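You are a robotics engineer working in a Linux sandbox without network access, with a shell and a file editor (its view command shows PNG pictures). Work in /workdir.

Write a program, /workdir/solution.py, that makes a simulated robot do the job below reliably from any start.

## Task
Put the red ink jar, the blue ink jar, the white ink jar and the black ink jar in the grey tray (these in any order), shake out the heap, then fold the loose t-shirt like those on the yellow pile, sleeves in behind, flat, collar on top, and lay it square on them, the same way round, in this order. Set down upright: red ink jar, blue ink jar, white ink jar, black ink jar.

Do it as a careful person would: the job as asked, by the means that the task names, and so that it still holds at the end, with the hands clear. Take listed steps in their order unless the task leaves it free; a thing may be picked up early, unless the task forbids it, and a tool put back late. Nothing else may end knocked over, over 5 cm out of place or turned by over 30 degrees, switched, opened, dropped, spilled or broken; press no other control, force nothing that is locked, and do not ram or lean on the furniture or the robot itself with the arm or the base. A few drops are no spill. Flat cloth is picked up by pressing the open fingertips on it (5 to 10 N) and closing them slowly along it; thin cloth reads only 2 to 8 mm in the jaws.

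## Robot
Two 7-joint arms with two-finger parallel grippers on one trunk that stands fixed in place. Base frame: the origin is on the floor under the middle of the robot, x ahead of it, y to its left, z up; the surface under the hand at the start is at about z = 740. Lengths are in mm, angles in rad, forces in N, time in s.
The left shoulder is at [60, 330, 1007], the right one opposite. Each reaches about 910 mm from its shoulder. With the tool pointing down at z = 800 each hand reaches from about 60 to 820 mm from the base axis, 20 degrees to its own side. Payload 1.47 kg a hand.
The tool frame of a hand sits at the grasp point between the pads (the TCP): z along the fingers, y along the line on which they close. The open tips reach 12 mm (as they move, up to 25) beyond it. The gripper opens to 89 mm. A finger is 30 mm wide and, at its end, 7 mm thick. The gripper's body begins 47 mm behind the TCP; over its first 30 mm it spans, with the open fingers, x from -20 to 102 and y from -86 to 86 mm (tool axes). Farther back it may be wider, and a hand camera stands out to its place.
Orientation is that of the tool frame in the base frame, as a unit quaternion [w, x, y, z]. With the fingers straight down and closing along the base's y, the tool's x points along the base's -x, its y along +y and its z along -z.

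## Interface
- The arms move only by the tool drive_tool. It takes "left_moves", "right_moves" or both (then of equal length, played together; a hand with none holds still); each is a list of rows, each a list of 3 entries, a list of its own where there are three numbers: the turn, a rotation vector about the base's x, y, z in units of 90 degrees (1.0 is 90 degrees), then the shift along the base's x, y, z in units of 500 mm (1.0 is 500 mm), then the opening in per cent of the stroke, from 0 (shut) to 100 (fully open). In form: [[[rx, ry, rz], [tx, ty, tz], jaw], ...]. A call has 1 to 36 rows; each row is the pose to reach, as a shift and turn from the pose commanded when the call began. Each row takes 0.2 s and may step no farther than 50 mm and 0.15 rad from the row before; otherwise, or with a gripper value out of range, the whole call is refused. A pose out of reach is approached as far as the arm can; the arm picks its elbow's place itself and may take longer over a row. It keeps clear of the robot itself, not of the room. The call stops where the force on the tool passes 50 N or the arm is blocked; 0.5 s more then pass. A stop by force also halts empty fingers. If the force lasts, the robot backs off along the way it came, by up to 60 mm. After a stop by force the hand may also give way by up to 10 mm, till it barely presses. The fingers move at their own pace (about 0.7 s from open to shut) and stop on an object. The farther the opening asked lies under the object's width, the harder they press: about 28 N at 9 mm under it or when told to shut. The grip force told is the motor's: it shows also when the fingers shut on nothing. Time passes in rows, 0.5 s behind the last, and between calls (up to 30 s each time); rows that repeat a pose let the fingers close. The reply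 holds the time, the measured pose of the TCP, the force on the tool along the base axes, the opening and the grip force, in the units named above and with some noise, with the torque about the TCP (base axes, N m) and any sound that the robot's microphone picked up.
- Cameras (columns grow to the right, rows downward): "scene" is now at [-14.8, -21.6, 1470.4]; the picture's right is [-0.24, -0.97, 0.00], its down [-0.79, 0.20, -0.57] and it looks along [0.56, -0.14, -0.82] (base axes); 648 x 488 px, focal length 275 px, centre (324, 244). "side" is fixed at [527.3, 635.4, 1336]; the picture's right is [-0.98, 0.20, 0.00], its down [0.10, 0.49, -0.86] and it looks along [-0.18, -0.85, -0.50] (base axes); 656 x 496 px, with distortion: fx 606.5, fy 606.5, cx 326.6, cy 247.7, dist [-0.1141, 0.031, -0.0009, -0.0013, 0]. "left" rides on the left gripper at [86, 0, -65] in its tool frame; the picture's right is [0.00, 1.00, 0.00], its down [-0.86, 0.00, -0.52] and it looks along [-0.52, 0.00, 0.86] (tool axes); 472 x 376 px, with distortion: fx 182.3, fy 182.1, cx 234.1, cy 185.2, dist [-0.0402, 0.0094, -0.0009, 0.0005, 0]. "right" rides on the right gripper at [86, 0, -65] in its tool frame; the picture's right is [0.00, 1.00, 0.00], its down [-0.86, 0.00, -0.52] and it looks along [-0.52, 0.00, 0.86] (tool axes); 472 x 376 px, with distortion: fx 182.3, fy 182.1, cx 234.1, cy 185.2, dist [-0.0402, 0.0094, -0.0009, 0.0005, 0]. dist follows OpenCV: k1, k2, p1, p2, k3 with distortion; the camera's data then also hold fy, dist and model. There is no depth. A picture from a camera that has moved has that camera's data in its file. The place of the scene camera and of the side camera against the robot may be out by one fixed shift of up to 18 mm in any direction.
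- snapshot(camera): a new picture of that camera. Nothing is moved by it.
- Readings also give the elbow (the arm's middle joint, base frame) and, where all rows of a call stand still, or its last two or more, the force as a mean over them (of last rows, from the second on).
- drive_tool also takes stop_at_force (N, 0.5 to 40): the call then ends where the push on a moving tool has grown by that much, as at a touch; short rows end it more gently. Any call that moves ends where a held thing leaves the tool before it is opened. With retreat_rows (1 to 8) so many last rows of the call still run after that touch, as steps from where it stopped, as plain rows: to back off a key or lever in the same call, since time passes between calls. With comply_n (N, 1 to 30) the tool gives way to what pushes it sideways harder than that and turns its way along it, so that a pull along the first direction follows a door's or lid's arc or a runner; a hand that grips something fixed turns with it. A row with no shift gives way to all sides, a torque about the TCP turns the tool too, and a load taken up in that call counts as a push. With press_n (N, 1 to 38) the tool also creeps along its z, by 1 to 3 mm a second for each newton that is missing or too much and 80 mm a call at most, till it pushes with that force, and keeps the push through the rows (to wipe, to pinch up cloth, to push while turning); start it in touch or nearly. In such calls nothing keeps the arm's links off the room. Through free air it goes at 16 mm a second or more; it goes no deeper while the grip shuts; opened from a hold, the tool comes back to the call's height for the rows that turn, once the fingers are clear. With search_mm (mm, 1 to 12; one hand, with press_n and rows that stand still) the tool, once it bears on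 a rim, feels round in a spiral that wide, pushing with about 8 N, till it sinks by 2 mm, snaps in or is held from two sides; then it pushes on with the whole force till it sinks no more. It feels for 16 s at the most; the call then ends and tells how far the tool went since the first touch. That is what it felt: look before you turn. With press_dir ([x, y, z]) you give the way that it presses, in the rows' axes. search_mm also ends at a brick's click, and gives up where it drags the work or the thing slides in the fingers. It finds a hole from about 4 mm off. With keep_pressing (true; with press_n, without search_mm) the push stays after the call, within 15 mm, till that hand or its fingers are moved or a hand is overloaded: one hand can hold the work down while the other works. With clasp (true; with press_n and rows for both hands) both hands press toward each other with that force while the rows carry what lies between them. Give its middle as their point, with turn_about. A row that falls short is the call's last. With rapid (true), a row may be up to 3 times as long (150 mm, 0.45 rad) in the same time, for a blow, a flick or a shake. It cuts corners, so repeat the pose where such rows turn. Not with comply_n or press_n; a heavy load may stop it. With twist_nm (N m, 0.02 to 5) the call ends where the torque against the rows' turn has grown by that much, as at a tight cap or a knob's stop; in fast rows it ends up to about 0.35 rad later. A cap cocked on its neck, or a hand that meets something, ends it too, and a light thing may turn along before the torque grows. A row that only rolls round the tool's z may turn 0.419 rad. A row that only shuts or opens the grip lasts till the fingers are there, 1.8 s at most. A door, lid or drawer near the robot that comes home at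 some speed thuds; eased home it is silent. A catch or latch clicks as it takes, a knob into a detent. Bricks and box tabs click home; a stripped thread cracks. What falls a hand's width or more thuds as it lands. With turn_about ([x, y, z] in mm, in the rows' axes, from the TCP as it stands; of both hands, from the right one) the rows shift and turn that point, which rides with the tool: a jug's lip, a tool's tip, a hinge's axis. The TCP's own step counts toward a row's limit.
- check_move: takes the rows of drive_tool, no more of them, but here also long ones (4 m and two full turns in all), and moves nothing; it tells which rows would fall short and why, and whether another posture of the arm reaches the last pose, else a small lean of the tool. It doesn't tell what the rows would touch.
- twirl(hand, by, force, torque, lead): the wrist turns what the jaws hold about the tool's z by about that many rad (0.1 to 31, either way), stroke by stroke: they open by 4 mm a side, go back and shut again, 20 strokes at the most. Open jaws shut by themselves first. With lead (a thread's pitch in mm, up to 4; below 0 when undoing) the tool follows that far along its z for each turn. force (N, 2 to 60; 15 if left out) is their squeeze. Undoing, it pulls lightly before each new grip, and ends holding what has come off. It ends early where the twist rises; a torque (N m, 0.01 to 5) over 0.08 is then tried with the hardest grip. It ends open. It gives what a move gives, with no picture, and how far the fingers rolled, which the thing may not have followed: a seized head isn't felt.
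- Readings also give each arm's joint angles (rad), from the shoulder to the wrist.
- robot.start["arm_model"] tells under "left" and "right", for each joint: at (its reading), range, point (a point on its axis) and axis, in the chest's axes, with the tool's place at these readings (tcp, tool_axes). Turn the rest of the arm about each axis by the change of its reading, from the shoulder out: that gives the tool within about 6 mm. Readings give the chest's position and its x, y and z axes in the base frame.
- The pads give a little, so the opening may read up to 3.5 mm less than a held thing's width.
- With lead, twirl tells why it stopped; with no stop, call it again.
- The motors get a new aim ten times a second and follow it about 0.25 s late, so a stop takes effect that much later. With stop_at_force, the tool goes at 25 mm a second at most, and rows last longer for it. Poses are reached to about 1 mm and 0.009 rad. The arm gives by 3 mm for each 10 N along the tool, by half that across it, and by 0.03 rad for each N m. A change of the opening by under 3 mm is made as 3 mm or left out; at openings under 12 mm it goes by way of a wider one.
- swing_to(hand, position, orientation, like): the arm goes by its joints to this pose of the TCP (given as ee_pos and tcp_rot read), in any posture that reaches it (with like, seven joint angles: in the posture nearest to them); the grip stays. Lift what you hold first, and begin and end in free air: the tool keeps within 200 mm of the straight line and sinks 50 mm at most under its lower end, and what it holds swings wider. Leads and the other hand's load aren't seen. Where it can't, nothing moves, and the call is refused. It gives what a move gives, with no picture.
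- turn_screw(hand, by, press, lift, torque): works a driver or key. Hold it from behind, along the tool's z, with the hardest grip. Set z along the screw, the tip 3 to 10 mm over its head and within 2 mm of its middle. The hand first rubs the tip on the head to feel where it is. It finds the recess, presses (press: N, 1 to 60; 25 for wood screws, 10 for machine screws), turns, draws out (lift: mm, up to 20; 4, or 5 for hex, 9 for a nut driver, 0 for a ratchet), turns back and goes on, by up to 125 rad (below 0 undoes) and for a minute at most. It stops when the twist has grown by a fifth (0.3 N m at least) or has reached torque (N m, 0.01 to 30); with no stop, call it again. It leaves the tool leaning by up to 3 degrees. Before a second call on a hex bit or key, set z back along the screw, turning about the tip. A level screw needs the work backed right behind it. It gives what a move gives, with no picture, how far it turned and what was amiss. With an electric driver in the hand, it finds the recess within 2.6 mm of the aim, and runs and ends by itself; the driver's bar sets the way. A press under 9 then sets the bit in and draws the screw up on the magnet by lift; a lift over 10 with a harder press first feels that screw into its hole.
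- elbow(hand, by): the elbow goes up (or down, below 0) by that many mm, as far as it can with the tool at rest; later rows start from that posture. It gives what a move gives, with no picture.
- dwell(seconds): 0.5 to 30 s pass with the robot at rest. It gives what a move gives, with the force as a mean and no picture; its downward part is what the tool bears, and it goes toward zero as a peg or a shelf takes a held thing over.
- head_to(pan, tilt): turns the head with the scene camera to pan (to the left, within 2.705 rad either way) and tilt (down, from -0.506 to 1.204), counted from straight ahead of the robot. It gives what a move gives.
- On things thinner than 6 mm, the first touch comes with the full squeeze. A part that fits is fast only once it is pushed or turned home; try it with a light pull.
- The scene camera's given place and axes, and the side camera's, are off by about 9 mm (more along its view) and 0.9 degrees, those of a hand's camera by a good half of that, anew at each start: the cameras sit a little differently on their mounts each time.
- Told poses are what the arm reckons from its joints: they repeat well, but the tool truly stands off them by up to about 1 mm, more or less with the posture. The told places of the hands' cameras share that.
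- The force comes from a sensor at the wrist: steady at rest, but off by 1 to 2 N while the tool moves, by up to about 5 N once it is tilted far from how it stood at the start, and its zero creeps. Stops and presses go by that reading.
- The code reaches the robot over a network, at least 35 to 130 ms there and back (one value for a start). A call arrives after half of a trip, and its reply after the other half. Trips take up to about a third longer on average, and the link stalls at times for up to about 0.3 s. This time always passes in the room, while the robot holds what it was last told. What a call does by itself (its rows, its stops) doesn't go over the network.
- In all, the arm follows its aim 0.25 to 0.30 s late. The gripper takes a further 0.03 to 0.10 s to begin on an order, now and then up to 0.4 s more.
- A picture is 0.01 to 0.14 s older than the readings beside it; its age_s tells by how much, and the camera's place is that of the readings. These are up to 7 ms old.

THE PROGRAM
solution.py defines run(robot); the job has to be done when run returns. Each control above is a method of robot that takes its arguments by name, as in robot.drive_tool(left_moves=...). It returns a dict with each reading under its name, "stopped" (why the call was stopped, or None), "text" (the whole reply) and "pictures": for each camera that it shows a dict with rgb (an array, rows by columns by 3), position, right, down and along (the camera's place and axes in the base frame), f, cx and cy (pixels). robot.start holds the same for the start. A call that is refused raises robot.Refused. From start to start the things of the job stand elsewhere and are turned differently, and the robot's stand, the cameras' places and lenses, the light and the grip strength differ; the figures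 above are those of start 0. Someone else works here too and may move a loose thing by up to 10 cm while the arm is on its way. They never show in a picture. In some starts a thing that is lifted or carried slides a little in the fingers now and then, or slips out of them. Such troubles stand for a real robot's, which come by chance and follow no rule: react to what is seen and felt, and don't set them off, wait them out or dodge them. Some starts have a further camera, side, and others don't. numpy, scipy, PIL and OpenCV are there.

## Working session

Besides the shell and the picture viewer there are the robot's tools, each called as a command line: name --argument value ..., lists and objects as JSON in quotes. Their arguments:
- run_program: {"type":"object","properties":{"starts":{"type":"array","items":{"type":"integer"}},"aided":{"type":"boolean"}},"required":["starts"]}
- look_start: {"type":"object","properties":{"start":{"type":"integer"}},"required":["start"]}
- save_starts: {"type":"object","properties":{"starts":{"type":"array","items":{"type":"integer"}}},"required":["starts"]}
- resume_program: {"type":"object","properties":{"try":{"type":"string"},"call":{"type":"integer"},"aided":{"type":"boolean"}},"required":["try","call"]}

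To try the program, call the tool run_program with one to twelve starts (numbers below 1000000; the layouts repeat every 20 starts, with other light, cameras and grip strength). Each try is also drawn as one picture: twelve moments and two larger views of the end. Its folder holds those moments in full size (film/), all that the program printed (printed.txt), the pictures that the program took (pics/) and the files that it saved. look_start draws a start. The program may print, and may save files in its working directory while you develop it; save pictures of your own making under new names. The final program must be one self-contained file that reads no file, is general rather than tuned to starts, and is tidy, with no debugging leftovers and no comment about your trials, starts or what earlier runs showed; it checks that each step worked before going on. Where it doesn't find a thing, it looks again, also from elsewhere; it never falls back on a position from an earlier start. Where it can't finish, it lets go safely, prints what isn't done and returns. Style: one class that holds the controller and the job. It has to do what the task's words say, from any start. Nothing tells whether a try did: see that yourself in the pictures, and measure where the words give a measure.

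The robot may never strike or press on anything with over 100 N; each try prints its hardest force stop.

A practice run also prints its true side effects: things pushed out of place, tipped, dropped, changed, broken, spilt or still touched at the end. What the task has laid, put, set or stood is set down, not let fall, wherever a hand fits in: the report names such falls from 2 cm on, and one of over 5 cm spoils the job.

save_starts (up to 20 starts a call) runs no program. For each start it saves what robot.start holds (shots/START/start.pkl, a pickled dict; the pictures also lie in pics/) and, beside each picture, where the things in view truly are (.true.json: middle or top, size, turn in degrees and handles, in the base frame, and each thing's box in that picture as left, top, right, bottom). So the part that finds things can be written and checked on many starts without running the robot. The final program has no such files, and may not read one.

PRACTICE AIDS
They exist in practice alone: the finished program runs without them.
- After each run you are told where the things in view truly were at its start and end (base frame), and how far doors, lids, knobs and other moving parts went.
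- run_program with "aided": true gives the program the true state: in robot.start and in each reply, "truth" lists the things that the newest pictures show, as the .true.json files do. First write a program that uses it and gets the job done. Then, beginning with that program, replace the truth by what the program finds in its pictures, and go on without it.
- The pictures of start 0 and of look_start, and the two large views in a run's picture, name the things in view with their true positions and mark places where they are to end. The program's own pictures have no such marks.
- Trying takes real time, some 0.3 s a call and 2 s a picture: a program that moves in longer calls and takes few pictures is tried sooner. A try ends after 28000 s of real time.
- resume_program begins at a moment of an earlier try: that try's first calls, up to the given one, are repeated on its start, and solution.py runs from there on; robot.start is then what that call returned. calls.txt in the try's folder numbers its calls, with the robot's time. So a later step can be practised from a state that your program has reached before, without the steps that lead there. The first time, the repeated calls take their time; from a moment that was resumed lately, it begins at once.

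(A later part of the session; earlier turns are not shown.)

```bash
cd /workdir; cat src/e_*.py; cat dev/x.py; cat dev/res2.py; cat dev/final.py; cat dev/build.sh
```

```text
    # --------------------------------------------------------- handling of cloth

    def holds_cloth(self, hands):
        return all(self.aim[hand][6] < 0.1 and self.opening(hand) > 0.6 for hand in hands)

    def pinch(self, grasps, jaw=36.0, height=0.0, over=70.0):
        """Press the open fingertips on cloth and close them.  A grasp is the spot where they meet,
        the yaw, the lean, and the side from which one finger sweeps in while the other stays."""
        approach, close = {}, {}
        for hand, (spot, yaw, lean, sweep) in grasps.items():
            start = spot + sweep * jaw / 2
            approach[hand] = [self.tips_at(hand, start, z, yaw, lean, jaw) for z in (over, height + 20, height + 14)]
            close[hand] = ([self.tips_at(hand, start, z, yaw, lean, jaw) for z in (height + 7, height, height)]
                           + [self.tips_at(hand, spot, height, yaw, lean)] * 3)
        if self.move(approach, FAST) and self.move(close) and self.holds_cloth(grasps):
            return True
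        self.let_go(dict.fromkeys(grasps, np.zeros(2)))
        return False

    def edge_grasp(self, hand, edge, outward, near_yaw, bite=BITE, lean=(0, 0)):
        lean = self.reach_lean(hand, edge, lean=lean, line=self.left_of(outward), most=32)
        return edge - outward * bite, self.yaw_along(outward, near_yaw), lean, outward

    def can_take(self, grasps):
        """Whether the arms reach their grasps, and the open fingers keep clear of the tray there."""
        for hand, (spot, _, lean, outward) in grasps.items():
            corners = [spot + outward * along + self.left_of(outward) * aside
                       for along in (-15, 60) for aside in (-15, 15)]
            if self.room(corners).min() < 15 or not self.reaches(hand, spot + outward * (BITE - 1), 0, lean):
                return False
        return True

    def let_go(self, ways, jaw=30.0, back=10.0):
        """Open the fingers and draw each hand away to the side on which the cloth's edge is to fall."""
        paths = {}
        for hand, way in ways.items():
            (xy, height), aim = self.tips(hand), self.aim[hand]
            paths[hand] = [self.reaching(hand, xy + way * (jaw / 2 + away), height + rise, aim[3], aim[4:6], jaw)
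                           for away, rise in ((0, 1), (0, 1), (back, 22), (back, 65))]
        self.move(paths)

    def take_edge(self, grasps, turn, **options):
        """Pinch both ends of an edge that is turned by an angle from lying across the lane."""
        self.grip_yaw = {hand: grasp[1] - turn for hand, grasp in grasps.items()}
        return self.pinch(grasps, **options)

    def set_down(self):
        """After a mishap: lower what the hands still hold onto the lane and let go of it."""
        self.raise_elbows()
        holders = [hand for hand in HANDS if self.holds_cloth([hand])]
        if len(holders) == 1:
            hand = holders[0]
            xy = np.array([540, self.lane - SIDE[hand] * 30])
            self.travel(**{hand: self.tips_at(hand, xy, max(self.tips(hand)[1], 100), self.aim[hand][3])})
            self.move({hand: [self.tips_at(hand, xy, 25, self.aim[hand][3])]})
        elif holders:
            (left, now), (right, _) = map(self.tips, HANDS)
            half = min(np.linalg.norm(left - right) / 2, 170)
            self.sweep([self.holding((HANG_X, self.lane), height, half) for height in (max(now, 100), 25)])
        self.let_go(dict.fromkeys(holders or HANDS, np.zeros(2)))

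    def holding(self, middle, height, half, turn=0.0, lean=0.0, slant=0.0):
        """Poses of both hands on an edge that is turned by an angle from lying across the lane.
        Both lean ahead, and the right one may also slant along the edge."""
        line = self.heading(90 + turn)
        return {hand: self.reaching(hand, middle + SIDE[hand] * half * line, height, self.grip_yaw[hand] + turn,
                                    lean * self.heading(turn) + (hand == "right") * slant * line) for hand in HANDS}

    def sweep(self, stages, step=45.0):
        """Take both hands through their stages; True if they got through and still hold the cloth."""
        return self.move({hand: [stage[hand] for stage in stages] for hand in HANDS}, step) and self.holds_cloth(HANDS)

    def look_at_shirt(self, z=3.0):
        """The loose shirt as seen from above, or None."""
        for offset in ((0, 0), (-70, 0), (70, -60), (20, 110)):
            spot = np.array([550, self.lane]) + offset
            picture = self.look_from("left", self.viewpoint("left", spot, 530, lean=(11, 0)))
            pieces = self.cloth_pieces(picture, self.table["left"] + z, spot, 420, self.pile_footprint(12))
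            if pieces and not pieces[0]["cut"]:
                return pieces[0]
        return None

    # --------------------------------------------------------------- shaking out

    def corners(self, outline):
        """Indices of the convex corners of an outline that runs counter-clockwise."""
        before = np.roll(outline, 24, 0) - outline
        after = np.roll(outline, -24, 0) - outline
        angle = (self.bearing(before.T) - self.bearing(after.T)) % 360
        sharpest = np.min([np.roll(angle, shift) for shift in range(-14, 15)], 0)
        return np.flatnonzero((angle == sharpest) & (angle < 130))

    @staticmethod
    def stitching(shirt, edge, inward):
        """How much darker than the cloth on both its sides a line is that runs 9 to 15 mm inside an edge."""
        shade, origin = shirt["shade"]
        cells = (edge[:, None] + np.arange(3, 22)[:, None] * inward - origin) / PIXEL
        rows = cv2.remap(shade, np.float32(cells), None, cv2.INTER_LINEAR)
        means = np.array([part.mean(0) for part in np.array_split(rows, 4)])
        return np.median((np.minimum(means[:, :7], means[:, 12:]) - means[:, 6:13]).max(1))

    def find_hem(self, shirt):
        """The hem's two corners, counter-clockwise: a straight edge between square corners that has the hem's
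        full width, or most of it and its stitching.  None if it does not show."""
        outline = shirt["outline"]
        corners = self.corners(outline)
        best, hem = np.inf, None
        for first in corners:
            rolled = np.roll(outline, -first, 0)
            for last in (corners - first) % len(outline):
                width = np.linalg.norm(rolled[last] - rolled[0])
                if not HEM_WIDTH - 80 < width < HEM_WIDTH + 20:
                    continue
                inward = self.left_of(rolled[last] - rolled[0]) / width
                bow = np.abs((rolled[:last] - rolled[0]) @ inward).max()
                up_first, up_last = rolled[-40], rolled[(last + 40) % len(rolled)]
                skew = max(np.degrees(np.arccos(np.clip(self.unit(side) @ inward, -1, 1)))
                           for side in (up_first - rolled[0], up_last - rolled[last]))
                flaw = max(bow / 28, skew / 35, (HEM_WIDTH - width) / 38,
                           abs(np.linalg.norm(up_last - up_first) - HEM_WIDTH + 9) / 40)
                middle = rolled[last // 8:last * 7 // 8]
                stitched = bow < 32 and skew < 45 and self.stitching(shirt, middle, inward) > 0.03
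                if (stitched or flaw < 1) and flaw - 5 * stitched < best:
                    best, hem = flaw - 5 * stitched, (rolled[0], rolled[last])
        return hem

    def shirt_frame(self, origin, along, **sizes):
        """A shirt's frame: the hem's middle, the way to the collar, and the way across toward the robot's left."""
        along = self.unit(along)
        return dict(sizes, origin=origin, along=along, across=self.left_of(along) * np.sign(along[0]))

    @staticmethod
    def place(frame, across, along):
        return frame["origin"] + across * frame["across"] + along * frame["along"]

    def sides(self, shirt, frame, first, last, side=1):
        """Stations along a shirt, and its least and greatest offset toward a side at each."""
        return self.profile(shirt["outline"], frame["origin"], frame["along"], side * frame["across"], first, last)

    def ends(self, shirt, frame, first, last, side=1):
        """Stations across a shirt toward a side, and its least and greatest offset toward the collar at each."""
        return self.profile(shirt["outline"], frame["origin"], side * frame["across"], frame["along"], first, last)

    def centred(self, frame, stations, offsets, **sizes):
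        """A frame, moved onto the line that runs through offsets at stations."""
        slope, offset = self.fit_line(stations, offsets)
        return self.shirt_frame(self.place(frame, offset, 0), frame["along"] + slope * frame["across"], **sizes)

    def flat_frame(self, shirt, hem):
        """The frame of a shirt that lies open along the lane, face down and its collar near; else None."""
        frame = self.shirt_frame(np.mean(hem, 0), self.left_of(hem[1] - hem[0]))
        stations, low, high = self.sides(shirt, frame, 15, 200)
        in_lane = frame["along"][0] <= -0.97 and abs(frame["origin"][1] - self.lane) <= 25
        if len(stations) < 35 or self.shows_print(shirt) or not in_lane:
            return None
        frame = self.centred(frame, stations, (low + high) / 2, half=np.median(high - low) / 2)
        frame["length"] = ((shirt["outline"] - frame["origin"]) @ frame["along"]).max()
        _, low, high = self.sides(shirt, frame, 15, frame["length"] - 80)
        whole = min(-low.max(), high.min()) > frame["half"] - 16 and 2 * frame["half"] > HEM_WIDTH - 8
        return frame if whole and SHIRT_LENGTH[0] < frame["length"] < SHIRT_LENGTH[1] else None

    def turn_of(self, line):
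        """The angle by which a line that points from the right hand to the left is turned from across the lane."""
        return (self.bearing(line) + 90) % 360 - 180

    def end_grasps(self, ends):
        """Grasps at two ends of the shirt, the left one first."""
        line = self.unit(ends[0] - ends[1])
        return {hand: self.edge_grasp(hand, end, SIDE[hand] * line, 180 + self.turn_of(line), END_BITE)
                for hand, end in zip(HANDS, ends)}

    def best_ends(self, points, scores):
        """Of all pairs of points, the best scored one that lies in the lane and that the hands reach."""
        inside = (np.abs(points[:, 1] - self.lane) < np.ptp(self.lane_edges) / 2 - 25) & (self.room(points) > 40)
        bearings = self.bearing(points.T)
        scores = scores * (inside[:, None] & inside & (bearings[:, None] > bearings))
        for pair in np.argsort(-scores, axis=None)[:(scores > 0).sum()]:
            ends = points[list(np.unravel_index(pair, scores.shape))]
            if self.can_take(self.end_grasps(ends)):
                return ends
        return None

    def far_ends(self, points, across=False):
        """The two points of an outline that lie farthest apart; or, with `across`, the point that lies farthest
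        from the line between those and the one of them that is farther from it."""
        points = points[::4]
        spans = np.linalg.norm(points[:, None] - points, axis=-1)
        ends = self.best_ends(points, spans)
        if ends is None or not across:
            return ends
        third = points[np.abs((points - ends[0]) @ self.left_of(ends[1] - ends[0])).argmax()]
        other = max(ends, key=lambda end: np.linalg.norm(end - third))
        right, left = (np.linalg.norm(points - xy, axis=1) for xy in sorted([third, other], key=self.bearing))
        return self.best_ends(points, (spans > 200) / (1 + left[:, None] + right))

    def sleeve_ends(self, shirt, hem):
        """The two points of the shirt's upper half that lie farthest to its sides."""
        line, points = self.unit(hem[1] - hem[0]), shirt["outline"][::4]
        points = points[(points - hem[0]) @ self.left_of(line) > 200]
        return self.best_ends(points, np.abs((points[:, None] - points) @ line))

    def changed_ends(self, shirt):
        """The ends at which a shirt was let go across the lane, now with the far one for the left hand."""
        points = shirt["outline"][::4]
        points = points[points[:, 1] < points[:, 1].min() + 55]
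        return self.best_ends(points, points[:, None, 0] - points[:, 0])

    def print_side(self, shirt, left):
        """1 if the print shows with its red sail toward `left`, -1 if the other way round, 0 if it does not show."""
        return self.shows_print(shirt) and np.sign((shirt["red"].mean(0) - shirt["blue"].mean(0)) @ left)

    def red_side(self, shirt, hem):
        """The way to the shirt's side that has the red sail; where no print shows, it is taken to lie face down."""
        line = self.unit(hem[0] - hem[1])
        return line if self.print_side(shirt, line) > 0 else -line

    def stretch_by_ends(self, ends):
        """Take two ends of the shirt, lift them and draw them apart till it is taut; returns half the span."""
        turn = self.turn_of(ends[0] - ends[1])
        if not self.take_edge(self.end_grasps(ends), turn, jaw=END_BITE + 7, height=3, over=130):
            return None
        middle, half = np.mean(ends, 0), max(np.linalg.norm(ends[0] - ends[1]) / 2 - END_BITE, 110)
        way = [HANG_X, self.lane] - middle
        if self.sweep([self.holding(middle + way * part, STRETCH_HEIGHT * part ** 0.5, half, turn * (1 - part))
                       for part in (0.25, 0.5, 0.75, 1)], 80):
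            self.raise_elbows()
            apart = {hand: [self.shifted(hand, dy=SIDE[hand] * (270 - half))] for hand in HANDS}
            self.move(apart, 3, stop_at_force=2.5)
            if self.holds_cloth(HANDS):
                return (self.tips("left")[0][1] - self.tips("right")[0][1]) / 2 - 5
        self.set_down()
        return None

    def facing(self):
        """For a shirt that is stretched between the hands: 1 if the head's camera sees it facing the robot,
        -1 if it sees it facing away, 0 if it sees no print."""
        level = self.table["left"] + STRETCH_HEIGHT - 60
        pieces = self.cloth_pieces(self.snapshot("scene"), level, (HANG_X, self.lane), 170)
        return self.print_side(pieces[0], [0, 1]) if pieces else 0

    def hang_length(self):
        """How far a shirt that has been shaken hangs down from the hands, as the head's camera sees it."""
        picture, level = self.snapshot("scene"), self.table["left"] + SHAKE_HEIGHT
        pieces = self.cloth_pieces(picture, level, (HANG_X - 140, self.lane), 200)
        if not pieces:
            return SHAKE_HEIGHT
        eye, nearest = picture["position"], pieces[0]["outline"][:, 0].min()
        return (eye[2] - level) * (HANG_X - nearest) / (nearest - eye[0])

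    def lay_down(self, half, across):
        """Draw the shirt that hangs from its ends onto the table, along the lane or across it."""
        middle, top = np.array([HANG_X, self.lane]), np.clip(self.hang_length() + 45, 250, SHAKE_HEIGHT)
        self.log('  top', round(top))
        first, last = np.array([(510, 125), (510, -45)] if across else [(710, self.lane), (390, self.lane)])
        turn, slack = (90, 20) if across else (0, 0)
        stages = [self.holding(middle + (first - middle) * part, SHAKE_HEIGHT + (top - SHAKE_HEIGHT) * part,
                               half - slack * part, turn * part) for part in (0.2, 0.4, 0.6, 0.8, 1, 1, 1)]
        stages += [self.holding(first + (last - first) * part ** 0.85, top + (10 - top) * part,
                                half - max(slack, 20 * part), turn) for part in np.arange(1, 11) / 10]
        if not self.sweep(stages, 80):
            return False
        self.let_go({hand: SIDE[hand] * self.heading(turn + 90) for hand in HANDS}, back=0)
        return True

    def spread_by_ends(self, ends, red_side=(0, 0)):
        """Stretch and shake the shirt between two of its ends and lay it down: along the lane if it faces the robot,
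        else across it, so that the hands can change ends.  Returns "along" or "across", or None if it failed."""
        half = None if ends is None else self.stretch_by_ends(ends)
        if half is None:
            return None
        across = (self.facing() or (ends[0] - ends[1]) @ red_side) < 0
        self.log('  facing', -int(across), round(half))
        shake = [self.holding((HANG_X, self.lane), SHAKE_HEIGHT - dip, half) for dip in (0, 0, 60, 0, 0, 0)]
        if self.sweep(shake, 80) and self.lay_down(half, across):
            return "across" if across else "along"
        self.set_down()
        return None

    def lay_out_by_hem(self, hem, red_side):
        """Hang the shirt from the corners of its hem, shake it, and draw it out along the lane.  It comes to lie
        face down if the left hand can take its red side without crossing the right one."""
        corners = sorted(hem, key=lambda corner: -corner @ red_side)
        if self.bearing(corners[0]) < self.bearing(corners[1]) - 3:
            corners.reverse()
        line, outward = self.unit(corners[0] - corners[1]), self.left_of(self.unit(hem[0] - hem[1]))
        turn = self.turn_of(line)
        near_yaw = turn + (90 if turn > 25 else 270)
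        grasps = {hand: self.edge_grasp(hand, corner - SIDE[hand] * line * HEM_INSET, outward, near_yaw)
                  for hand, corner in zip(HANDS, corners)}
        if not (self.can_take(grasps) and self.take_edge(grasps, turn)):
            return False
        middle, half = np.mean(corners, 0), np.linalg.norm(corners[0] - corners[1]) / 2 - HEM_INSET + 1
        way = [540, self.lane] - middle
        lifted = self.sweep([self.holding(middle + way * part, 5 + 260 * part, half, turn * (1 - part))
                             for part in (0.25, 0.5, 0.75, 1)], 90)
        self.raise_elbows()
        shake = [(400, 465), (400, 425), (400, 465), (400, 465), (377, 455), (353, 445), (330, 435), (330, 435)]
        draw = [(340, 417), (350, 400), (385, 372), *np.linspace((420, 345), (690, 50), 8), (712, 28), (733, 7)]
        stages = [self.holding((x, self.lane), height, half, lean=10) for x, height in shake + draw]
        if not (lifted and self.sweep(stages, 90)):
            self.set_down()
            return False
        self.let_go(dict.fromkeys(HANDS, np.array([1.0, 0.0])))
        return True

    def draw_out(self, spot, height=0.0):
        """Lift the shirt with the left hand from a spot at a height, and lay it in a line across the lane."""
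        def over(xy, z):
            return self.reaching("left", xy, z, 180, jaw=self.aim["left"][6])

        self.travel(left=over(spot, height + 140))
        grasp = spot, 180, self.reach_lean("left", spot, line=np.array([1, 0])), np.zeros(2)
        if not self.pinch({"left": grasp}, jaw=50, height=height + 3, over=height + 110):
            return False
        first, last = np.array([HANG_X, self.lane - 100]), np.array([HANG_X, self.lane + 170])
        path = [over(spot, 250), over(first, 440), over(first, 380), over(first, 440), over(first, 440)]
        path += [over(first + (last - first) * part, 440 - 425 * part) for part in (0.3, 0.6, 1)]
        if not (self.move({"left": path}) and self.holds_cloth(["left"])):
            self.set_down()
            return False
        self.let_go({"left": np.array([0.0, 1.0])}, 50, back=0)
        return True

    def shake_out(self):
        """Spread the heap by its ends till the hem shows, and then hang it from the hem and from the sleeves
        in turn, till it lies open.  What fails twice is followed by a pull with one hand.
        Returns the shirt and its frame, or None."""
        spreads, failures, last = 0, 0, None
        for _ in range(24):
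            shirt = self.look_at_shirt()
            if shirt is None:
                return None
            hem = self.find_hem(shirt)
            frame = last == "hung" and hem and self.flat_frame(shirt, hem)
            if frame:
                return shirt, frame
            self.log('  ACT', 'draw' if failures > 1 else 'swap' if last == 'across' else 'ends%d' % (spreads % 2) if hem is None else 'sleeves' if last == 'hung' or failures else 'hem')
            if failures > 1:
                goal = np.array([500, self.lane + 60]) + 150 * self.heading(100 * failures)
                points = shirt["outline"][self.room(shirt["outline"]) > 50]
                edge = points[np.linalg.norm(points - goal, axis=1).argmin()]
                last, spreads = self.draw_out(edge + 15 * self.unit(shirt["centre"] - edge)) and "drawn", 0
            elif last == "across":
                last, spreads = self.spread_by_ends(self.changed_ends(shirt), red_side=(1, 0)), 0
            elif hem is None:
                last = self.spread_by_ends(self.far_ends(shirt["outline"], across=spreads % 2))
                spreads += bool(last)
            elif last == "hung" or failures:
                last = self.spread_by_ends(self.sleeve_ends(shirt, hem), self.red_side(shirt, hem))
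            else:
                last = self.lay_out_by_hem(hem, self.red_side(shirt, hem)) and "hung"
            failures = 0 if last else failures + 1
        return None

    # ------------------------------------------------------------------- the job

    def put_on_pile(self, packet):
        """Lay the folded shirt on the pile, where that is now; True if it lies there neatly."""
        for _ in range(3):
            self.pile.update(self.folded_shirt(self.pile["centre"], self.pile["top"] - 8) or {})
            if self.lay_on_pile(packet):
                return self.lies_on_pile()
            packet = self.look_at_packet(packet["ahead"])
            if packet is None:
                break
        return False

    def work(self):
        """Take the steps in their order and tick them off; stop at one that cannot be done."""
        self.state.update(self.robot.head_to(pan=0.1, tilt=0.85))
        if not (self.feel_table() and self.put_jars_in_tray()):
            return
        self.done = 1
        self.log('table', True, self.table); self.log('jars', True, self.mount['right'].round(2))
        if not self.measure_pile():
            return
        self.find_lane()
        self.log('pile', True, self.mount['left'].round(2), self.brief(self.pile), self.tr('folded yellow t-shirt')); self.log('lane', self.lane, self.lane_edges)
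        self.tidy_shirt()

    def tidy_shirt(self):
        """Shake the shirt out, fold it and lay it on the pile; begin afresh where the result is not neat."""
        for goes_left in (3, 2, 1, 0):
            opened = self.shake_out()
            self.log('flat', opened and self.brief(opened[1]), self.tr())
            self.done = 2 if opened else 1
            if not opened:
                return
            strip = self.fold_sides(*opened)
            packet = strip and self.fold_strip(*strip)
            if packet:
                self.done = 4 if self.put_on_pile(packet) else 3
                self.log('DONE', self.done == 4)
                if self.done == 4 or not goes_left:
                    return
                self.take_off_pile()

    def run(self):
        try:
            self.work()
            self.travel()
        except Exception as error:
            print(f"Stopped by {error!r}")
            self.log('ERROR', __import__('traceback').format_exc())
            self.let_go_safely()
        finally:
            if self.done < len(STEPS):
                print("Not done: " + "; ".join(STEPS[self.done:]))

    def let_go_safely(self):
        """Set down whatever the hands hold and take them clear."""
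        if self.lane is not None:
            self.set_down()
        elif self.holds_jar():
            self.lower_jar(self.table["right"] + TRAY_RIM)
            self.move({"right": [self.shifted("right", jaw=58)]})
        self.travel()
import sys; sys.path.insert(0,'/workdir/dev')
import pickle,os,numpy as np
def write(run,**P):
    f=f'/tmp/{run}.pkl'
    if not os.path.exists(f):
        from t_over import job
        J,L,Q,prep=job(run); Q[:]=L[-6:-5]; J.lane=60; J.look_from=lambda *a: prep(L[-6]); pk=J.look_at_packet(np.array([-1.,0]))
        J.look_from=lambda *a: prep(L[-5]); J.pile.update(J.folded_shirt(J.pile['centre'],772))
        R=dict(table=J.table,mount=dict(right=[0]*6,left=J.mount['left'].tolist()),pile={k:np.asarray(J.pile[k]).tolist() for k in ('centre','ahead','width','length','top')},lane=60.,edges=(-190,310))
        pickle.dump((R,float(pk['length'])),open(f,'wb'))
    R,Ln=pickle.load(open(f,'rb')); P['L']=Ln; print(R,P)
    A=pickle.load(open('/workdir/shots/0/start.pkl','rb'))['arm_model']
    A={h:{k:np.asarray(v).tolist() for k,v in d.items() if not isinstance(v,str)} for h,d in A.items() if h in('left','right')}
    open('/workdir/dev/params.py','w').write(f"\nPARAMS = {{}}\nRESUME = {R!r}\nWHAT = 'lay'\nRP = {P!r}\nARM = {A!r}\n")
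    os.system('sh /workdir/dev/build.sh')
"""build the clean solution.py"""
import re,glob,sys
t=''.join(open(f).read() for f in sorted(glob.glob('/workdir/src/[a-f]_*.py'))+['/workdir/dev/x.py'])
t=''.join(l for l in t.splitlines(True) if not l.lstrip().startswith('self.log('))
t=re.sub(r"self\.P\.get\('\w+', ([^()]*?)\)",r'\1',t)
t=t.rstrip()+'\n\n\ndef run(robot):\n    Job(robot).run()\n'
assert 'self.P' not in t and 'self.log' not in t
open(sys.argv[1] if len(sys.argv)>1 else '/workdir/solution.py','w').write(t); compile(t,'s','exec')
for i,l in enumerate(t.splitlines(),1):
    if len(l)>120: print(i,len(l),l.strip())
print(len(t.splitlines()),'lines')
cd /workdir; cat src/[a-f]_*.py dev/x.py dev/params.py dev/hook.py > solution.py; python -m py_compile solution.py
```

```bash
cd /workdir; cat dev/hook.py | tail -90; cat dev/flap.py; sed -n 205,225p runs/024_start120/calls.txt | cut -c1-250; cat runs/025_start120/printed.txt | cut -c1-400; ls runs/025_start120/pics
```

```text
            if self.pinch({'left': (xy, 180, np.zeros(2), np.zeros(2))}, jaw=60, height=P.get('mh', 4), over=140):
                self.move({'left': [self.raised('left', 420)]}); self.set_down()
        super().tidy_shirt(); self.side_look()
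        if P.get('again') is not None and self.done == 4:
            self.P = P['again']; self.log('AGAIN', self.P)
            self.take_off_pile(); super().tidy_shirt(); self.side_look()
    def log(self, *a): print(f"[{self.state['time_s']:.1f} w{time.time()-self.t0:.0f}]", *a, file=LOG, flush=True)
    def brief(self, d): return None if d is None else {k: np.round(v, 3 if k in ('ahead','along') else 1).tolist() for k, v in d.items() if k not in ('across','cut','red','blue','print','shade') and np.size(v) <= 2}
    def tr(self, name='yellow t-shirt'):
        t = self.truth.get(name); return t and {k: v for k, v in t.items() if k not in ('name', 'box')}
    def shot(self, what): self.snapshot('scene'); self.snapshot('side'); self.log(what, self.tr())
    def snapshot(self, camera):
        p = super().snapshot(camera)
        for t in self.state.get('truth', []): self.truth[t['name']] = t
        return p
    def play(self, tracks, options):
        import sys
        if self.dry:
            for h, t in tracks.items():
                for p in t: p[2] = max(p[2], 895)
        ok = super().play(tracks, options)
        f = sys._getframe(1); names = []
        while f and len(names) < 2:
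            if f.f_code.co_name not in ('move', '<genexpr>', 'sweep'): names.append(f.f_code.co_name)
            f = f.f_back
        self.watch(names)
        if not ok or names[0] not in ('look_from','travel','touch') or self.dry:
            self.log('   ', '<'.join(names), 'ok' if ok else 'SHORT', *[f"| {h[0].upper()} {self.measured(h, self.aim[h][3], 0)[:6].round().astype(int).tolist()} F{np.round(self.state[h+'_ft_force'],1).tolist()} o{self.state[h+'_opening']} g{self.state[h+'_grip_force']} E{np.round(self.state[h+'_elbow']).astype(int).tolist()}" + (f" J{np.round(self.state[h+'_joint angles'],1).tolist()}" if self.dry or not ok else '') + ('' if ok else f" want {t[-1][:6].round().astype(int).tolist()}") for h, t in tracks.items()], (self.state['stopped'] or '')[:110], '' if ok or self.state['stopped'] else self.state['text'][:200].replace('\n', ' '))
        return ok
    dry = False
    hard = ''
    def watch(self, where):
        import re
        m = re.search(r'hardest press[^:]*: (\d+)', self.state.get('text', ''))
        if m and m.group(1) != self.hard: self.hard = m.group(1); self.log('    HARD', self.hard, where, [np.round(self.state[h+'_elbow']).tolist() for h in HANDS])
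    def swing(self, hand, goal):
        t = self.state['time_s']; super().swing(hand, goal); self.watch('swing')
        err = np.linalg.norm(self.measured(hand, goal[3], 0)[:6] - goal[:6])
        self.log('    swing', 'ok' if err < 3 else 'SHORT', hand[0], goal[:6].round().astype(int).tolist(), round(err, 1), round(self.state['time_s'] - t, 1), np.round(self.state[hand+'_elbow']).astype(int).tolist(), np.round(self.state[hand+'_joint angles'], 1).tolist(), self.state['stopped'] or '')
    def raise_elbows(self):
        b = [np.round(self.state[h+'_elbow']).tolist() for h in HANDS]; t = self.state['time_s']
        super().raise_elbows()
        if self.state['time_s'] != t: self.log('    ELBOW', b, [np.round(self.state[h+'_elbow']).tolist() for h in HANDS], round(self.state['time_s']-t, 1))
    def dry_run(self):
        self.dry = True
        self.holds_cloth = lambda hands: True
        half=[(160,0),(160,250),(190,262),(240,332),(178,365),(50,421),(0,402)]
        pts=half+[(-u,a) for u,a in half[-2::-1]]
        L = self.lane
        def mk(o,al):
            al=np.array(al,float); ac=np.array([al[1],-al[0]]); Q=np.array([np.array(o)+u*ac+a*al for u,a in pts])
            return {'red':[],'blue':[],'shade':(np.zeros((9,9),np.float32),np.zeros(2)),'outline':np.concatenate([np.linspace(Q[i],Q[(i+1)%len(Q)],int(np.linalg.norm(Q[i]-Q[(i+1)%len(Q)])/1.5),endpoint=False) for i in range(len(Q))])}
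        look = lambda: self.look_from("left", self.viewpoint("left", (550, self.lane), 530, lean=(11, 0)))
        mv = self.move
        def move(paths, step=45.0, **o):
            if o.get('stop_at_force') == 2.5: return mv({h: [self.pose(self.aim[h][0], L + SIDE[h]*210, *self.aim[h][2:4])] for h in HANDS})
            return mv(paths, step, **o)
        self.move = move
        self.cloth_pieces = lambda *a: []
        A = lambda *a: np.array(a, float)
        look()
        if self.P['dry'] == 'B':
            self.spread_by_ends(A((470, L+130), (600, L-60)), A(0, -1)); look()
            self.lay_out_by_hem([A(670, 150), A(350, 150)], A(-1, 0)); look()
        else:
            self.spread_by_ends(A((470, L+130), (600, L-60)), A(0, 1)); look()
            self.lay_out_by_hem([A(690, L-160), A(690, L+160)], A(0, 1)); look()
            self.draw_out(A(600, -100)); look(); self.take_off_pile(); look()
        s=mk((755,L),(-1,0)); f=self.flat_frame(s,Job.find_hem(self,s))
        for side in (-1, 1): self.fold_side(s, f, side, 0); look()
        self.fold_in_half(s, dict(f, half=87, length=421), 0); look()
        self.lay_on_pile(dict(centre=A(440, L), ahead=A(-1, 0), length=218, width=178)); look()
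        self.dry = False
        self.look_from('right', self.viewpoint('right', self.pile['centre'] + [-20, -300], 150, 260, (6, 62)))
        self.travel()
    def find_lids(self, picture, centre, half):
        l = super().find_lids(picture, centre, half)
        self.log('  lids err', {c: (xy - self.truth[c+' ink jar']['centre'][:2]).round().tolist() if c+' ink jar' in self.truth else xy.round().tolist() for c, xy in l.items()})
        return l
    def find_tray(self, picture, centre, half):
        t = super().find_tray(picture, centre, half)
        self.log('  tray', self.brief(t), self.tr('grey tray') and (self.tr('grey tray')['centre'], self.tr('grey tray')['yaw']))
        return t
    def find_hem(self, shirt):
        h = super().find_hem(shirt)
        self.log('  hem', h and np.round(h).tolist(), self.brief(shirt), self.tr())
        return h
def run(robot):
    try: Dev(robot).resume() if 'RESUME' in globals() else Dev(robot).run()
    except Exception: print(traceback.format_exc()[-900:]); print(traceback.format_exc(), file=LOG, flush=True)
import sys,re,ast,glob,numpy as np
for run in sys.argv[1:]:
  for d in sorted(glob.glob(f'/workdir/runs/{run}*')):
    try: T=open(d+'/log.txt').read().replace('np.float64','')
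    except: continue
    v='';half=None
    for l in T.splitlines():
        m=re.match(r'\[(\S+) w\d+\] +(.*)',l)
        if not m: continue
        x=m.group(2)
        if x.startswith('P ') or x.startswith('AGAIN'): v=(re.findall("'v': '(\w+)'",x) or [x[2:60]])[0]
        if x.startswith(('half','laid')):
            D=[ast.literal_eval(q) for q in re.findall(r'\{[^{}]*\}',x)]
            if len(D)<2 or 'own_corners' not in D[1]: continue
            c=np.array(D[0]['centre']); a=np.array(D[0]['ahead']); base=740
            if x.startswith('laid') and len(D)>2:
                c=np.array(D[2]['centre'][:2]); t=np.radians(D[2]['yaw']+90); a=np.array([np.cos(t),np.sin(t)]); base=780
            s=np.array([-a[1],a[0]])*np.sign(a[0])
            o=np.array(D[1]['own_corners']); txt=' '.join(f"({(p[:2]-c)@a:3.0f},{(p[:2]-c)@s:4.0f},{p[2]-base:3.0f})" for p in o)
            if x.startswith('half'): half=txt[:30]
            else: print(d.split('/')[-1],v,'|',half,'|',txt,'| top',round(D[1]['top_z']-780),'turn',round(np.degrees(np.arctan2(a[1],a[0]))))
205 317.4 s drive_tool
206 321.5 s swing_to
207 325.1 s swing_to
208 326.8 s drive_tool
209 326.8 s snapshot
210 329.0 s swing_to
211 330.0 s drive_tool
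212 330.1 s snapshot
213 331.3 s swing_to
214 332.3 s drive_tool
215 334.4 s drive_tool
216 336.3 s drive_tool
217 342.3 s drive_tool
218 345.1 s drive_tool
219 346.6 s drive_tool
220 347.4 s drive_tool
221 351.1 s swing_to
222 354.2 s swing_to
223 355.6 s drive_tool
224 355.7 s snapshot
225 357.1 s swing_to
257_scene.json
257_scene.png
258_side.json
258_side.png
260_scene.json
260_scene.png
261_side.json
261_side.png
263_scene.json
263_scene.png
264_side.json
264_side.png
270_left.json
270_left.png
273_left.json
273_left.png
276_left.json
276_left.png
280_left.json
280_left.png
```

```bash
cd /workdir; head -60 dev/hook.py; cat runs/025_start120/log.txt | cut -c1-420; ls runs/025_start120 runs/024_start120; python dev/flap.py 015 016 017 022 2>&1 | cut -c1-200
```

```text
import time, traceback
LOG = open('log.txt', 'w')
IDS={(556, -273, 355, -317): 0, (564, -274, 359, -297): 1, (577, -268, 376, -314): 2, (568, -267, 363, -287): 3, (585, -207, 418, -327): 4, (573, -266, 369, -294): 5, (564, -271, 358, -275): 6, (569, -283, 368, -329): 7, (570, -272, 374, -333): 8, (528, -317, 332, -378): 9, (581, -257, 391, -335): 10, (574, -258, 375, -311): 11, (577, -251, 380, -311): 12, (563, -268, 360, -299): 13, (578, -287, 377, -334): 14, (571, -257, 374, -316): 15, (582, -228, 382, -279): 16, (577, -273, 375, -315): 17, (558, -289, 355, -324): 18, (582, -233, 386, -294): 19}
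class Dev(Job):
    def __init__(self, robot):
        self.t0 = time.time(); self.truth = {}; self.calls = 0
        super().__init__(robot)
        T = {t['name']: t for t in robot.start.get('truth', [])}
        self.k = None
        if 'grey tray' in T and 'black ink jar' in T:
            p = np.r_[T['grey tray']['centre'][:2], T['black ink jar']['centre'][:2]]
            self.k = min(IDS.items(), key=lambda kv: np.linalg.norm(kv[0] - p))[1]
        self.P = PARAMS.get(self.k, PARAMS.get('all', {}))
        self.log('P', self.k, self.P)
    def resume(self):
        R = RESUME; self.P = RP; self.log('RESTORED', R); self.log('P', RP)
        if 'arm_model' not in self.robot.start: self.log('no arm model'); self.robot.start['arm_model'] = ARM
        self.table = R['table']; self.mount = {h: np.array(v) for h, v in R['mount'].items()}
        self.pile = {k: np.array(v) for k, v in R['pile'].items()}; self.pile['print'] = np.zeros((4400, 2)); self.lane = R['lane']; self.lane_edges = R['edges']; self.tray_side = np.array([[380, self.lane_edges[0]], [650, self.lane_edges[0]], [500, -350.]])
        self.aim = {h: self.measured(h, 180.0, self.opening(h)) for h in HANDS}
        self.log('pile', self.brief(self.pile)); self.log('lane', self.lane, self.lane_edges)
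        getattr(self, 'do_' + WHAT)()
    def side_look(self):
        self.look_from('right', self.viewpoint('right', self.pile['centre'] + [-20, -300], 130, 260, (6, 72)))
    def do_fold(self):
        shirt = self.look_at_shirt(); frame = self.flat_frame(shirt, self.find_hem(shirt))
        self.log('flat', self.brief(frame), self.tr())
        strip = self.fold_sides(shirt, frame); packet = strip and self.fold_strip(*strip)
        if packet and self.P.get('lay', 1): self.put_on_pile(packet); self.side_look()
    def do_half(self):
        shirt = self.look_at_shirt(5)
        o = shirt['outline']; far = o[o[:, 0] > o[:, 0].max() - 12].mean(0)
        frame = self.strip_frame(shirt, self.shirt_frame(np.array([far[0], shirt['centre'][1]]), np.array([-1.0, 0])))
        self.log('side 1', self.brief(frame), self.tr())
        packet = self.fold_strip(shirt, frame)
        if packet: self.put_on_pile(packet); self.side_look()
    def sweep(self, stages, step=45.0):
        import sys
        if self.P.get('film') and sys._getframe(1).f_code.co_name == 'lay_on_pile':
            cuts = [0, 2, 3, 4, len(stages)] if len(stages) != 11 else [0, 2, 4, 7, 11]
            for a, b in zip(cuts, cuts[1:]):
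                ok = super().sweep(stages[a:b], step); self.robot.snapshot(camera='scene')
                if 'side' in self.robot.start['pictures'] or self.P['film'] > 1: self.robot.snapshot(camera='side')
            return ok
        if self.P.get('peek') and sys._getframe(1).f_code.co_name == 'lay_on_pile':
            self.nsweep = getattr(self, 'nsweep', 0) + 1
            cuts = [0] + self.P['peek'][self.nsweep - 1] + [len(stages)]
            for a, b in zip(cuts, cuts[1:]):
                ok = super().sweep(stages[a:b], step); self.peek((self.nsweep, b))
            return ok
        return super().sweep(stages, step)
    def do_lay(self):
        (l, _), (r, _) = map(self.tips, HANDS); line = self.unit(l - r); out = -self.left_of(line)
        for h in HANDS: self.aim[h] = self.measured(h, 180 + 90 * SIDE[h], 0); self.aim[h][2] -= 0.3 * self.state[h + '_ft_force'][2]
        packet = dict(ahead=-out, length=self.P['L'], width=np.linalg.norm(l - r) + 40, centre=(l + r) / 2 + out * (PACKET_BITE - self.P['L'] / 2))
        self.log('packet', self.brief(packet))
        travel = self.travel
        def take(grasps, turn, **o):
            self.grip_yaw = {h: g[1] - turn for h, g in grasps.items()}; self.travel = travel; return True
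[337.6 w0] P 4 {}
[337.6 w0] RESTORED {'table': {'left': 739.8, 'right': 739.8}, 'mount': {'right': [0, 0, 0, 0, 0, 0], 'left': [3.155995816153449, 0.21933142214266976, -7.822301165772824, 0.5985013248341637, 0.20015979108688658, 0.10386604329118736]}, 'pile': {'centre': [508.847902383353, 425.74837956157216], 'ahead': [0.9605686362577798, 0.2780429733653941], 'width': 177.60329952161925, 'length': 211.4787219792591, 'top': 780}, 'lan
[337.6 w0] P {'peek': [[4], []], 'L': 216.26557839047513}
[337.6 w0] pile {'centre': [508.8, 425.7], 'ahead': [0.961, 0.278], 'width': 177.6, 'length': 211.5, 'top': 780}
[337.6 w0] lane 60.0 (-190, 310)
[337.6 w0] packet {'ahead': [-1.0, -0.029], 'length': 216.3, 'width': 171.3, 'centre': [427.5, 62.8]}
[337.6 w0]   run 168 188
[340.2 w36]     lay_on_pile<do_lay ok | L [411, 129, 1013, 272, 37, 1] F[-1.7, -0.9, -0.2] o3.2 g28.0 E[-68, 356, 1275] | R [417, -12, 1017, 92, 37, 23] F[2.5, -0.6, -0.9] o6.5 g27.6 E[-25, -328, 1292]  
[340.2 w38] PEEK (1, 4) [[430.0, 129.0, 253], [434.0, -3.0, 253]] {'centre': [435.0, 67.0, 901.0], 'corners': [[387.0, -19.0, 847.0], [459.0, -21.0, 796.0], [470.0, 150.0, 785.0], [405.0, 164.0, 814.0]], 'top_z': 1016.0, 'own_corners': [[434.0, 158.0, 803.0], [429.0, 24.0, 830.0], [439.0, 4.0, 900.0], [432.0, 111.0, 877.0]], 'lies_open': 0.1, 'neck': [462.0, 52.0, 777.0]}
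[344.6 w84]     lay_on_pile<do_lay ok | L [549, 508, 1013, 286, 36, 11] F[-1.4, -1.2, 0.1] o3.2 g28.2 E[35, 366, 1301] | R [588, 369, 1015, 106, 39, 42] F[3.2, 0.3, -0.6] o6.5 g27.8 E[205, -92, 1111]  
[344.6 w86] PEEK (1, 10) [[568.0, 511.0, 253], [604.0, 385.0, 253]] {'centre': [590.0, 453.0, 904.0], 'corners': [[535.0, 536.0, 815.0], [564.0, 356.0, 851.0], [644.0, 370.0, 793.0], [598.0, 549.0, 804.0]], 'top_z': 1018.0, 'own_corners': [[562.0, 548.0, 803.0], [594.0, 406.0, 834.0], [610.0, 390.0, 898.0], [572.0, 497.0, 872.0]], 'lies_open': 0.11, 'neck': [613.0, 439.0, 785.0]}
[347.8 w131]     lay_on_pile<do_lay ok | L [393, 462, 811, 286, 29, 9] F[1.3, -1.5, 8.7] o3.5 g28.3 E[79, 345, 1304] | R [433, 325, 815, 106, 23, 30] F[3.6, 0.8, 3.7] o6.8 g27.9 E[124, -77, 1150]  
[347.8 w133] PEEK (2, 11) [[406.0, 464.0, 45], [442.0, 338.0, 45]] {'centre': [508.0, 432.0, 796.0], 'corners': [[396.0, 479.0, 796.0], [442.0, 314.0, 796.0], [647.0, 380.0, 782.0], [576.0, 558.0, 770.0]], 'top_z': 819.0, 'own_corners': [[536.0, 545.0, 742.0], [580.0, 399.0, 791.0], [550.0, 382.0, 807.0], [522.0, 472.0, 800.0]], 'lies_open': 0.28, 'neck': [612.0, 444.0, 783.0]}
[349.5 w156]     let_go<lay_on_pile ok | L [362, 453, 879, 286, 28, 9] F[-1.2, 0.2, 0.0] o29.5 g0.2 E[-90, 327, 1264] | R [402, 316, 883, 106, 23, 29] F[2.5, 0.0, -0.2] o29.5 g0.0 E[93, -102, 1196]  
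[354.0 w161]     swing ok r [470, -250, 1000, 180, 0, 0] 0.8 3.6 [54, -325, 1305] [0.1, -0.2, 0.1, 2.2, 0.0, 1.2, 0.2] 
[357.2 w165]     swing ok l [463, 426, 988, 180, 12, 0] 0.5 3.2 [10, 320, 1300] [-0.2, -0.3, -0.0, 2.4, 0.1, 0.9, -0.3] 
[358.6 w169] laid {'area': 38902.5, 'centre': [509.1, 435.9], 'ahead': [0.959, 0.282], 'width': 190.8, 'length': 219.5} {'centre': [509.0, 432.0, 796.0], 'corners': [[392.0, 476.0, 791.0], [431.0, 316.0, 790.0], [647.0, 379.0, 779.0], [577.0, 557.0, 768.0]], 'top_z': 819.0, 'own_corners': [[536.0, 545.0, 742.0], [581.0, 399.0, 790.0], [552.0, 383.0, 807.0], [524.0, 472.0, 801.0]], 'lies_open': 0.29, 'neck': [612.0, 4
[358.6 w169]   misfit 10 191 220
[358.6 w169]   aside -6
[360.1 w171]     swing ok l [487, 357, 960, 180, 12, 10] 0.5 1.5 [31, 324, 1303] [-0.1, -0.3, 0.1, 2.4, -0.2, 0.8, 0.1] 
[362.7 w176]     swing ok l [463, 426, 959, 180, 12, 0] 0.4 1.5 [19, 322, 1302] [-0.2, -0.3, -0.0, 2.5, 0.1, 0.8, -0.3] 
[365.2 w180]     swing ok l [440, 495, 960, 180, 12, -10] 0.9 1.5 [39, 327, 1304] [-0.4, -0.2, -0.1, 2.4, 0.3, 1.0, -0.7] 
[366.3 w183]   overhang 2 31
[366.3 w183] RESULT False
runs/024_start120:
calls.txt
film
film.png
pics
printed.txt
solution.py

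runs/025_start120:
calls.txt
film
film.png
log.txt
pics
printed.txt
solution.py
/workdir/dev/flap.py:11: SyntaxWarning: invalid escape sequence '\w'
  if x.startswith('P ') or x.startswith('AGAIN'): v=(re.findall("'v': '(\w+)'",x) or [x[2:60]])[0]
015_start40 0 {'peels': 0, 'peek': 1, 'neat': 3, 'tol': 45, 'pat': 1,  | ( 82,  16, 14) ( 73, -17, 10)  | ( 69,  15,  7) ( 61, -22, 17) (-12, -47, 10) (  9,  13, 10) | top 36 turn 13
015_start40 0 {'peels': 0, 'peek': 1, 'neat': 3, 'tol': 45, 'pat': 1,  | ( 82,  16, 14) ( 73, -17, 10)  | ( 69,  16,  6) ( 62, -21, 12) (-12, -47, 10) (  8,  13, 10) | top 36 turn 13
015_start42 AIN {'peels': 0, 'peek': 0, 'neat': 3, 'tol': 45, 'tip': 1 | ( 68,  41,  5) ( 57, -52,  5)  | ( 64,  59, 18) ( 50, -37,  7) ( 17, -31, 21) ( 27,  48, 16) | top 41 turn -6
015_start46 6 {'peels': 1, 'neat': 3, 'tol': 45, 'peek': 1, 'pat': 1,  | ( 79,  25, 15) ( 77, -24, 11)  | ( 81,  39, 13) ( 71,  -5, 17) (  5, -42, 17) ( -2,  56, 11) | top 40 turn -11
015_start46 6 {'peels': 1, 'neat': 3, 'tol': 45, 'peek': 1, 'pat': 1,  | ( 79,  25, 15) ( 77, -24, 11)  | ( 83,  38, 11) ( 73,  -2, 15) (  4, -43, 18) ( -3,  57, 11) | top 37 turn -11
015_start49 9 {'peels': 0, 'peek': 1, 'neat': 3, 'tol': 45, 'again': { | ( 87,  21, 14) ( 81, -23, 13)  | ( 74,  15, 30) ( 55, -20, 33) (  7, -60, 17) ( -4,  48, 17) | top 40 turn 1
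015_start49 AIN {'peels': 0, 'peek': 1, 'neat': 3, 'tol': 45, 'ex': (0 | ( 73,  15,  9) ( 66, -34,  4)  | ( 73,  11, 13) ( 57, -33,  9) ( 28, -75, 23) ( 17,  43, 12) | top 40 turn 1
015_start59 19 {'peels': 1, 'neat': 3, 'tol': 45, 'peek': 1, 'pat': 1, | ( 82,  25, 12) ( 84, -18, 16)  | ( 63,  46, 14) ( 79, -10, 18) ( 12, -64, 10) (-13,  57, 25) | top 44 turn -9
015_start59 19 {'peels': 1, 'neat': 3, 'tol': 45, 'peek': 1, 'pat': 1, | ( 82,  25, 12) ( 84, -18, 16)  | ( 67,  45, 10) ( 80, -10, 17) (  8, -66, 14) (-11,  57, 19) | top 36 turn -9
015_start59 AIN {'peels': 0, 'peek': 0, 'neat': 3, 'tol': 45, 'tip': 1 | ( 84,  60,  5) ( 76, -61,  7)  | ( 56,  50,  7) ( 48, -48,  8) (  8, -32, 29) ( 55,  22, 16) | top 49 turn -9
016_start62 2 {} | ( 76,  29,  9) ( 79, -39,  9)  | ( 49,  45,  3) ( 47, -25,  5) ( -3, -10, 26) (  4,  53, 16) | top 51 turn -5
016_start63 AIN | ( 78,  30,  9) ( 77, -31,  9)  | ( 64,  28, 11) ( 54, -21,  5) (  2, -46, 17) (-29,  45, 10) | top 45 turn 9
016_start64 4 {} | ( 78,  42, 11) ( 66, -34,  8)  | ( 65,  49,  7) ( 56, -29, 10) (  4, -52, 11) ( 27,  53, 16) | top 36 turn -13
016_start67 7 {} | ( 80,  34, 10) ( 72, -48, 10)  | ( 68,  38,  7) ( 64, -29, 16) (  5, -57, 11) (-86,  63, 11) | top 43 turn 14
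016_start69 9 {} | ( 73,  26,  8) ( 64, -41, 11)  | ( 61,  20, 11) ( 55, -39,  8) (  6, -55, 18) (  4,  24, 15) | top 40 turn 1
016_start70 10 {} | ( 53,  32,  8) ( 49, -30,  9)  | ( 53,  31,  7) ( 38, -48,  3) ( 49, -41,  5) ( 13,  40, 13) | top 33 turn 5
016_start71 11 {} | ( 57,  38,  9) ( 71, -43,  6)  | ( 69,  37,  4) ( 53, -30, 11) ( -7, -51, 21) ( -8,  41, 11) | top 39 turn -6
016_start74 14 {} | ( 69,  40,  6) ( 56, -46,  7)  | ( 66,  32, 10) ( 51, -35,  8) (  3,  -7, 22) (-74,  77, 10) | top 38 turn 9
016_start76 16 {} | ( 75,  26,  9) ( 81, -27, 11)  | ( 69,  25,  7) ( 50, -28, 10) (-13, -34, 16) (-33,  18, 16) | top 39 turn 5
016_start77 AIN | ( 71,  41,  7) ( 67, -44,  7)  | ( 75,  45,  9) ( 53, -39, 11) (  6, -40, 10) ( 11,  46, 20) | top 38 turn -2
016_start78 18 {'again': {}} | ( 69,  36,  9) ( 69, -41,  9)  | ( 53,  25,  9) ( 50, -29,  6) ( -5, -43, 20) (  1,  33, 22) | top 41 turn -13
016_start78 AIN {} | ( 84,  35, 10) ( 81, -30,  9)  | ( 66,  39,  7) ( 51, -19,  9) ( 20, -52, 19) (-44,  52, 27) | top 43 turn -13
016_start79 19 {} | ( 70,  30, 10) ( 78, -39, 10)  | ( 71,  39,  7) ( 53, -22,  4) (-12, -24, 18) (-103,  81,  7) | top 44 turn -8
022_start80 A | ( 86,  30, 13) ( 74, -32, 20)  | ( 48,  60,  7) ( 51, -70,  8) ( 22, -62, 30) (  6,  16, 21) | top 43 turn 13
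022_start80 C | ( 72,  18, 20) ( 68, -29, 27)  | ( 39,  48, 12) ( 49, -45,  5) ( 26, -45, 17) ( 46,  31,  4) | top 36 turn 13
022_start81 B | ( 92,  36,  6) ( 91, -32, 13)  | ( 39,  60, 10) ( 60, -39,  6) (  6, -74, 12) (  8,  26,  9) | top 43 turn 28
022_start81 D | ( 82,  26,  9) ( 66, -45,  8)  | ( 62,  51,  3) ( 53, -54,  5) ( 49, -27, 16) (-61,  41, 20) | top 55 turn 27
022_start81 D | ( 71,  34,  7) ( 80, -40, 10)  | ( 44,  37,  6) ( 52, -32,  6) ( 13, -69, 10) (  1,  58, 24) | top 43 turn 27
022_start82 C | ( 92,  29,  5) ( 86, -30,  6)  | ( 64,  63, 10) ( 60, -42,  6) ( 45, -62, 16) (  6,  20,  9) | top 41 turn -5
022_start82 A | ( 85,  28,  6) ( 87, -29, 13)  | ( 49,  39, 16) ( 48, -60, 15) (  6, -62, 21) (  9,  36, 18) | top 37 turn -6
022_start84 A | ( 79,  19, 22) ( 62, -17, 16)  | ( 55,  57, 10) ( 38, -60,  8) ( 15, -33, 24) ( 13,  27, 13) | top 39 turn -13
022_start85 D | ( 67,  25, 13) ( 65, -27,  8)  | ( 66,  20, 11) ( 61, -18, 11) ( 12, -51, 17) (  3,  26, 12) | top 35 turn -7
022_start85 B | ( 80,  16, 10) ( 89, -23, 21)  | ( 49,  58,  8) ( 53, -44, 10) ( 22, -37, 17) ( 21,  43, 15) | top 39 turn -7
022_start86 B | ( 80,  31, 12) ( 86, -23, 24)  | ( 56,  62, 17) ( 63, -35,  6) ( -2, -16, 19) (  7,  35, 28) | top 42 turn -10
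022_start86 A | ( 90,  50,  8) ( 75, -25, 15)  | ( 58,  59,  3) ( 44, -30, 11) ( 54, -51,  4) ( 36,  67, 29) | top 43 turn -10
022_start88 A | ( 76,  27, 14) ( 67, -21, 18)  | ( 58, 104,-14) ( 57, -59,  8) ( 52, -77, 18) ( 39,  13, 10) | top 39 turn -1
022_start88 A | ( 84,  53, 12) ( 83, -39, 21)  | ( 58,  61, 10) ( 64, -51,  7) ( 26, -40, 16) ( 42,  43,  7) | top 40 turn -1
022_start88 B | ( 89,  40,  7) ( 85, -32, 20)  | ( 52, 102, 13) ( 65, -51,  5) ( 53, -20, 10) ( 24,   1,  4) | top 40 turn -1
022_start89 C | ( 93,  29,  5) ( 89, -28,  9)  | ( 63,  46,  5) ( 60, -55,  5) ( -3, -40, 20) ( 18,  37, 10) | top 37 turn 0
022_start89 B | ( 85,  22,  6) ( 92, -39, 22)  | ( 34,  43, 20) ( 39, -49, 19) (  2, -44, 18) ( 50,  37,  5) | top 46 turn -6
022_start90 B | ( 84,  19,  6) ( 84, -31, 21)  | ( 45,  31,  6) ( 53, -54, 13) (-19, -69, 25) (  5,  29, 14) | top 39 turn 5
022_start90 C | ( 78,  22, 25) ( 73, -37, 21)  | ( 58,  34,  7) ( 47, -43,  9) ( -7, -42, 32) ( 21,  35, 15) | top 42 turn 5
022_start91 D | ( 72,  35,  9) ( 69, -28, 10)  | ( 74,  62, 12) ( 78, -17,  8) ( -0, -53, 10) (-106,  61, 11) | top 37 turn -5
022_start91 C | ( 71,   7, 10) ( 62, -25, 22)  | ( 60,  33,  6) ( 36, -34,  3) ( 30, -63,  6) ( 20,  49, 13) | top 39 turn -5
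022_start92 C | ( 93,  32,  7) ( 92, -29, 16)  | ( 52,  47, 12) ( 61, -54,  9) ( 14, -55, 18) ( 13,  38, 14) | top 37 turn 0
022_start92 D | ( 88,  35, 11) ( 80, -46,  8)  | ( 65,  32,  8) ( 67, -47, 11) ( 19, -54, 12) (-89,  46, 16) | top 48 turn 0
022_start95 D | ( 84,  30, 13) ( 71, -24,  7)  | ( 76,  32, 13) ( 79, -35,  9) ( -4, -51, 15) (-38,  68, 12) | top 39 turn 0
022_start95 A | ( 79,  35,  7) ( 85, -53, 16)  | ( 55,  22, 18) ( 48, -71, 11) ( -1, -48, 34) ( 20,  34, 19) | top 43 turn 0
```

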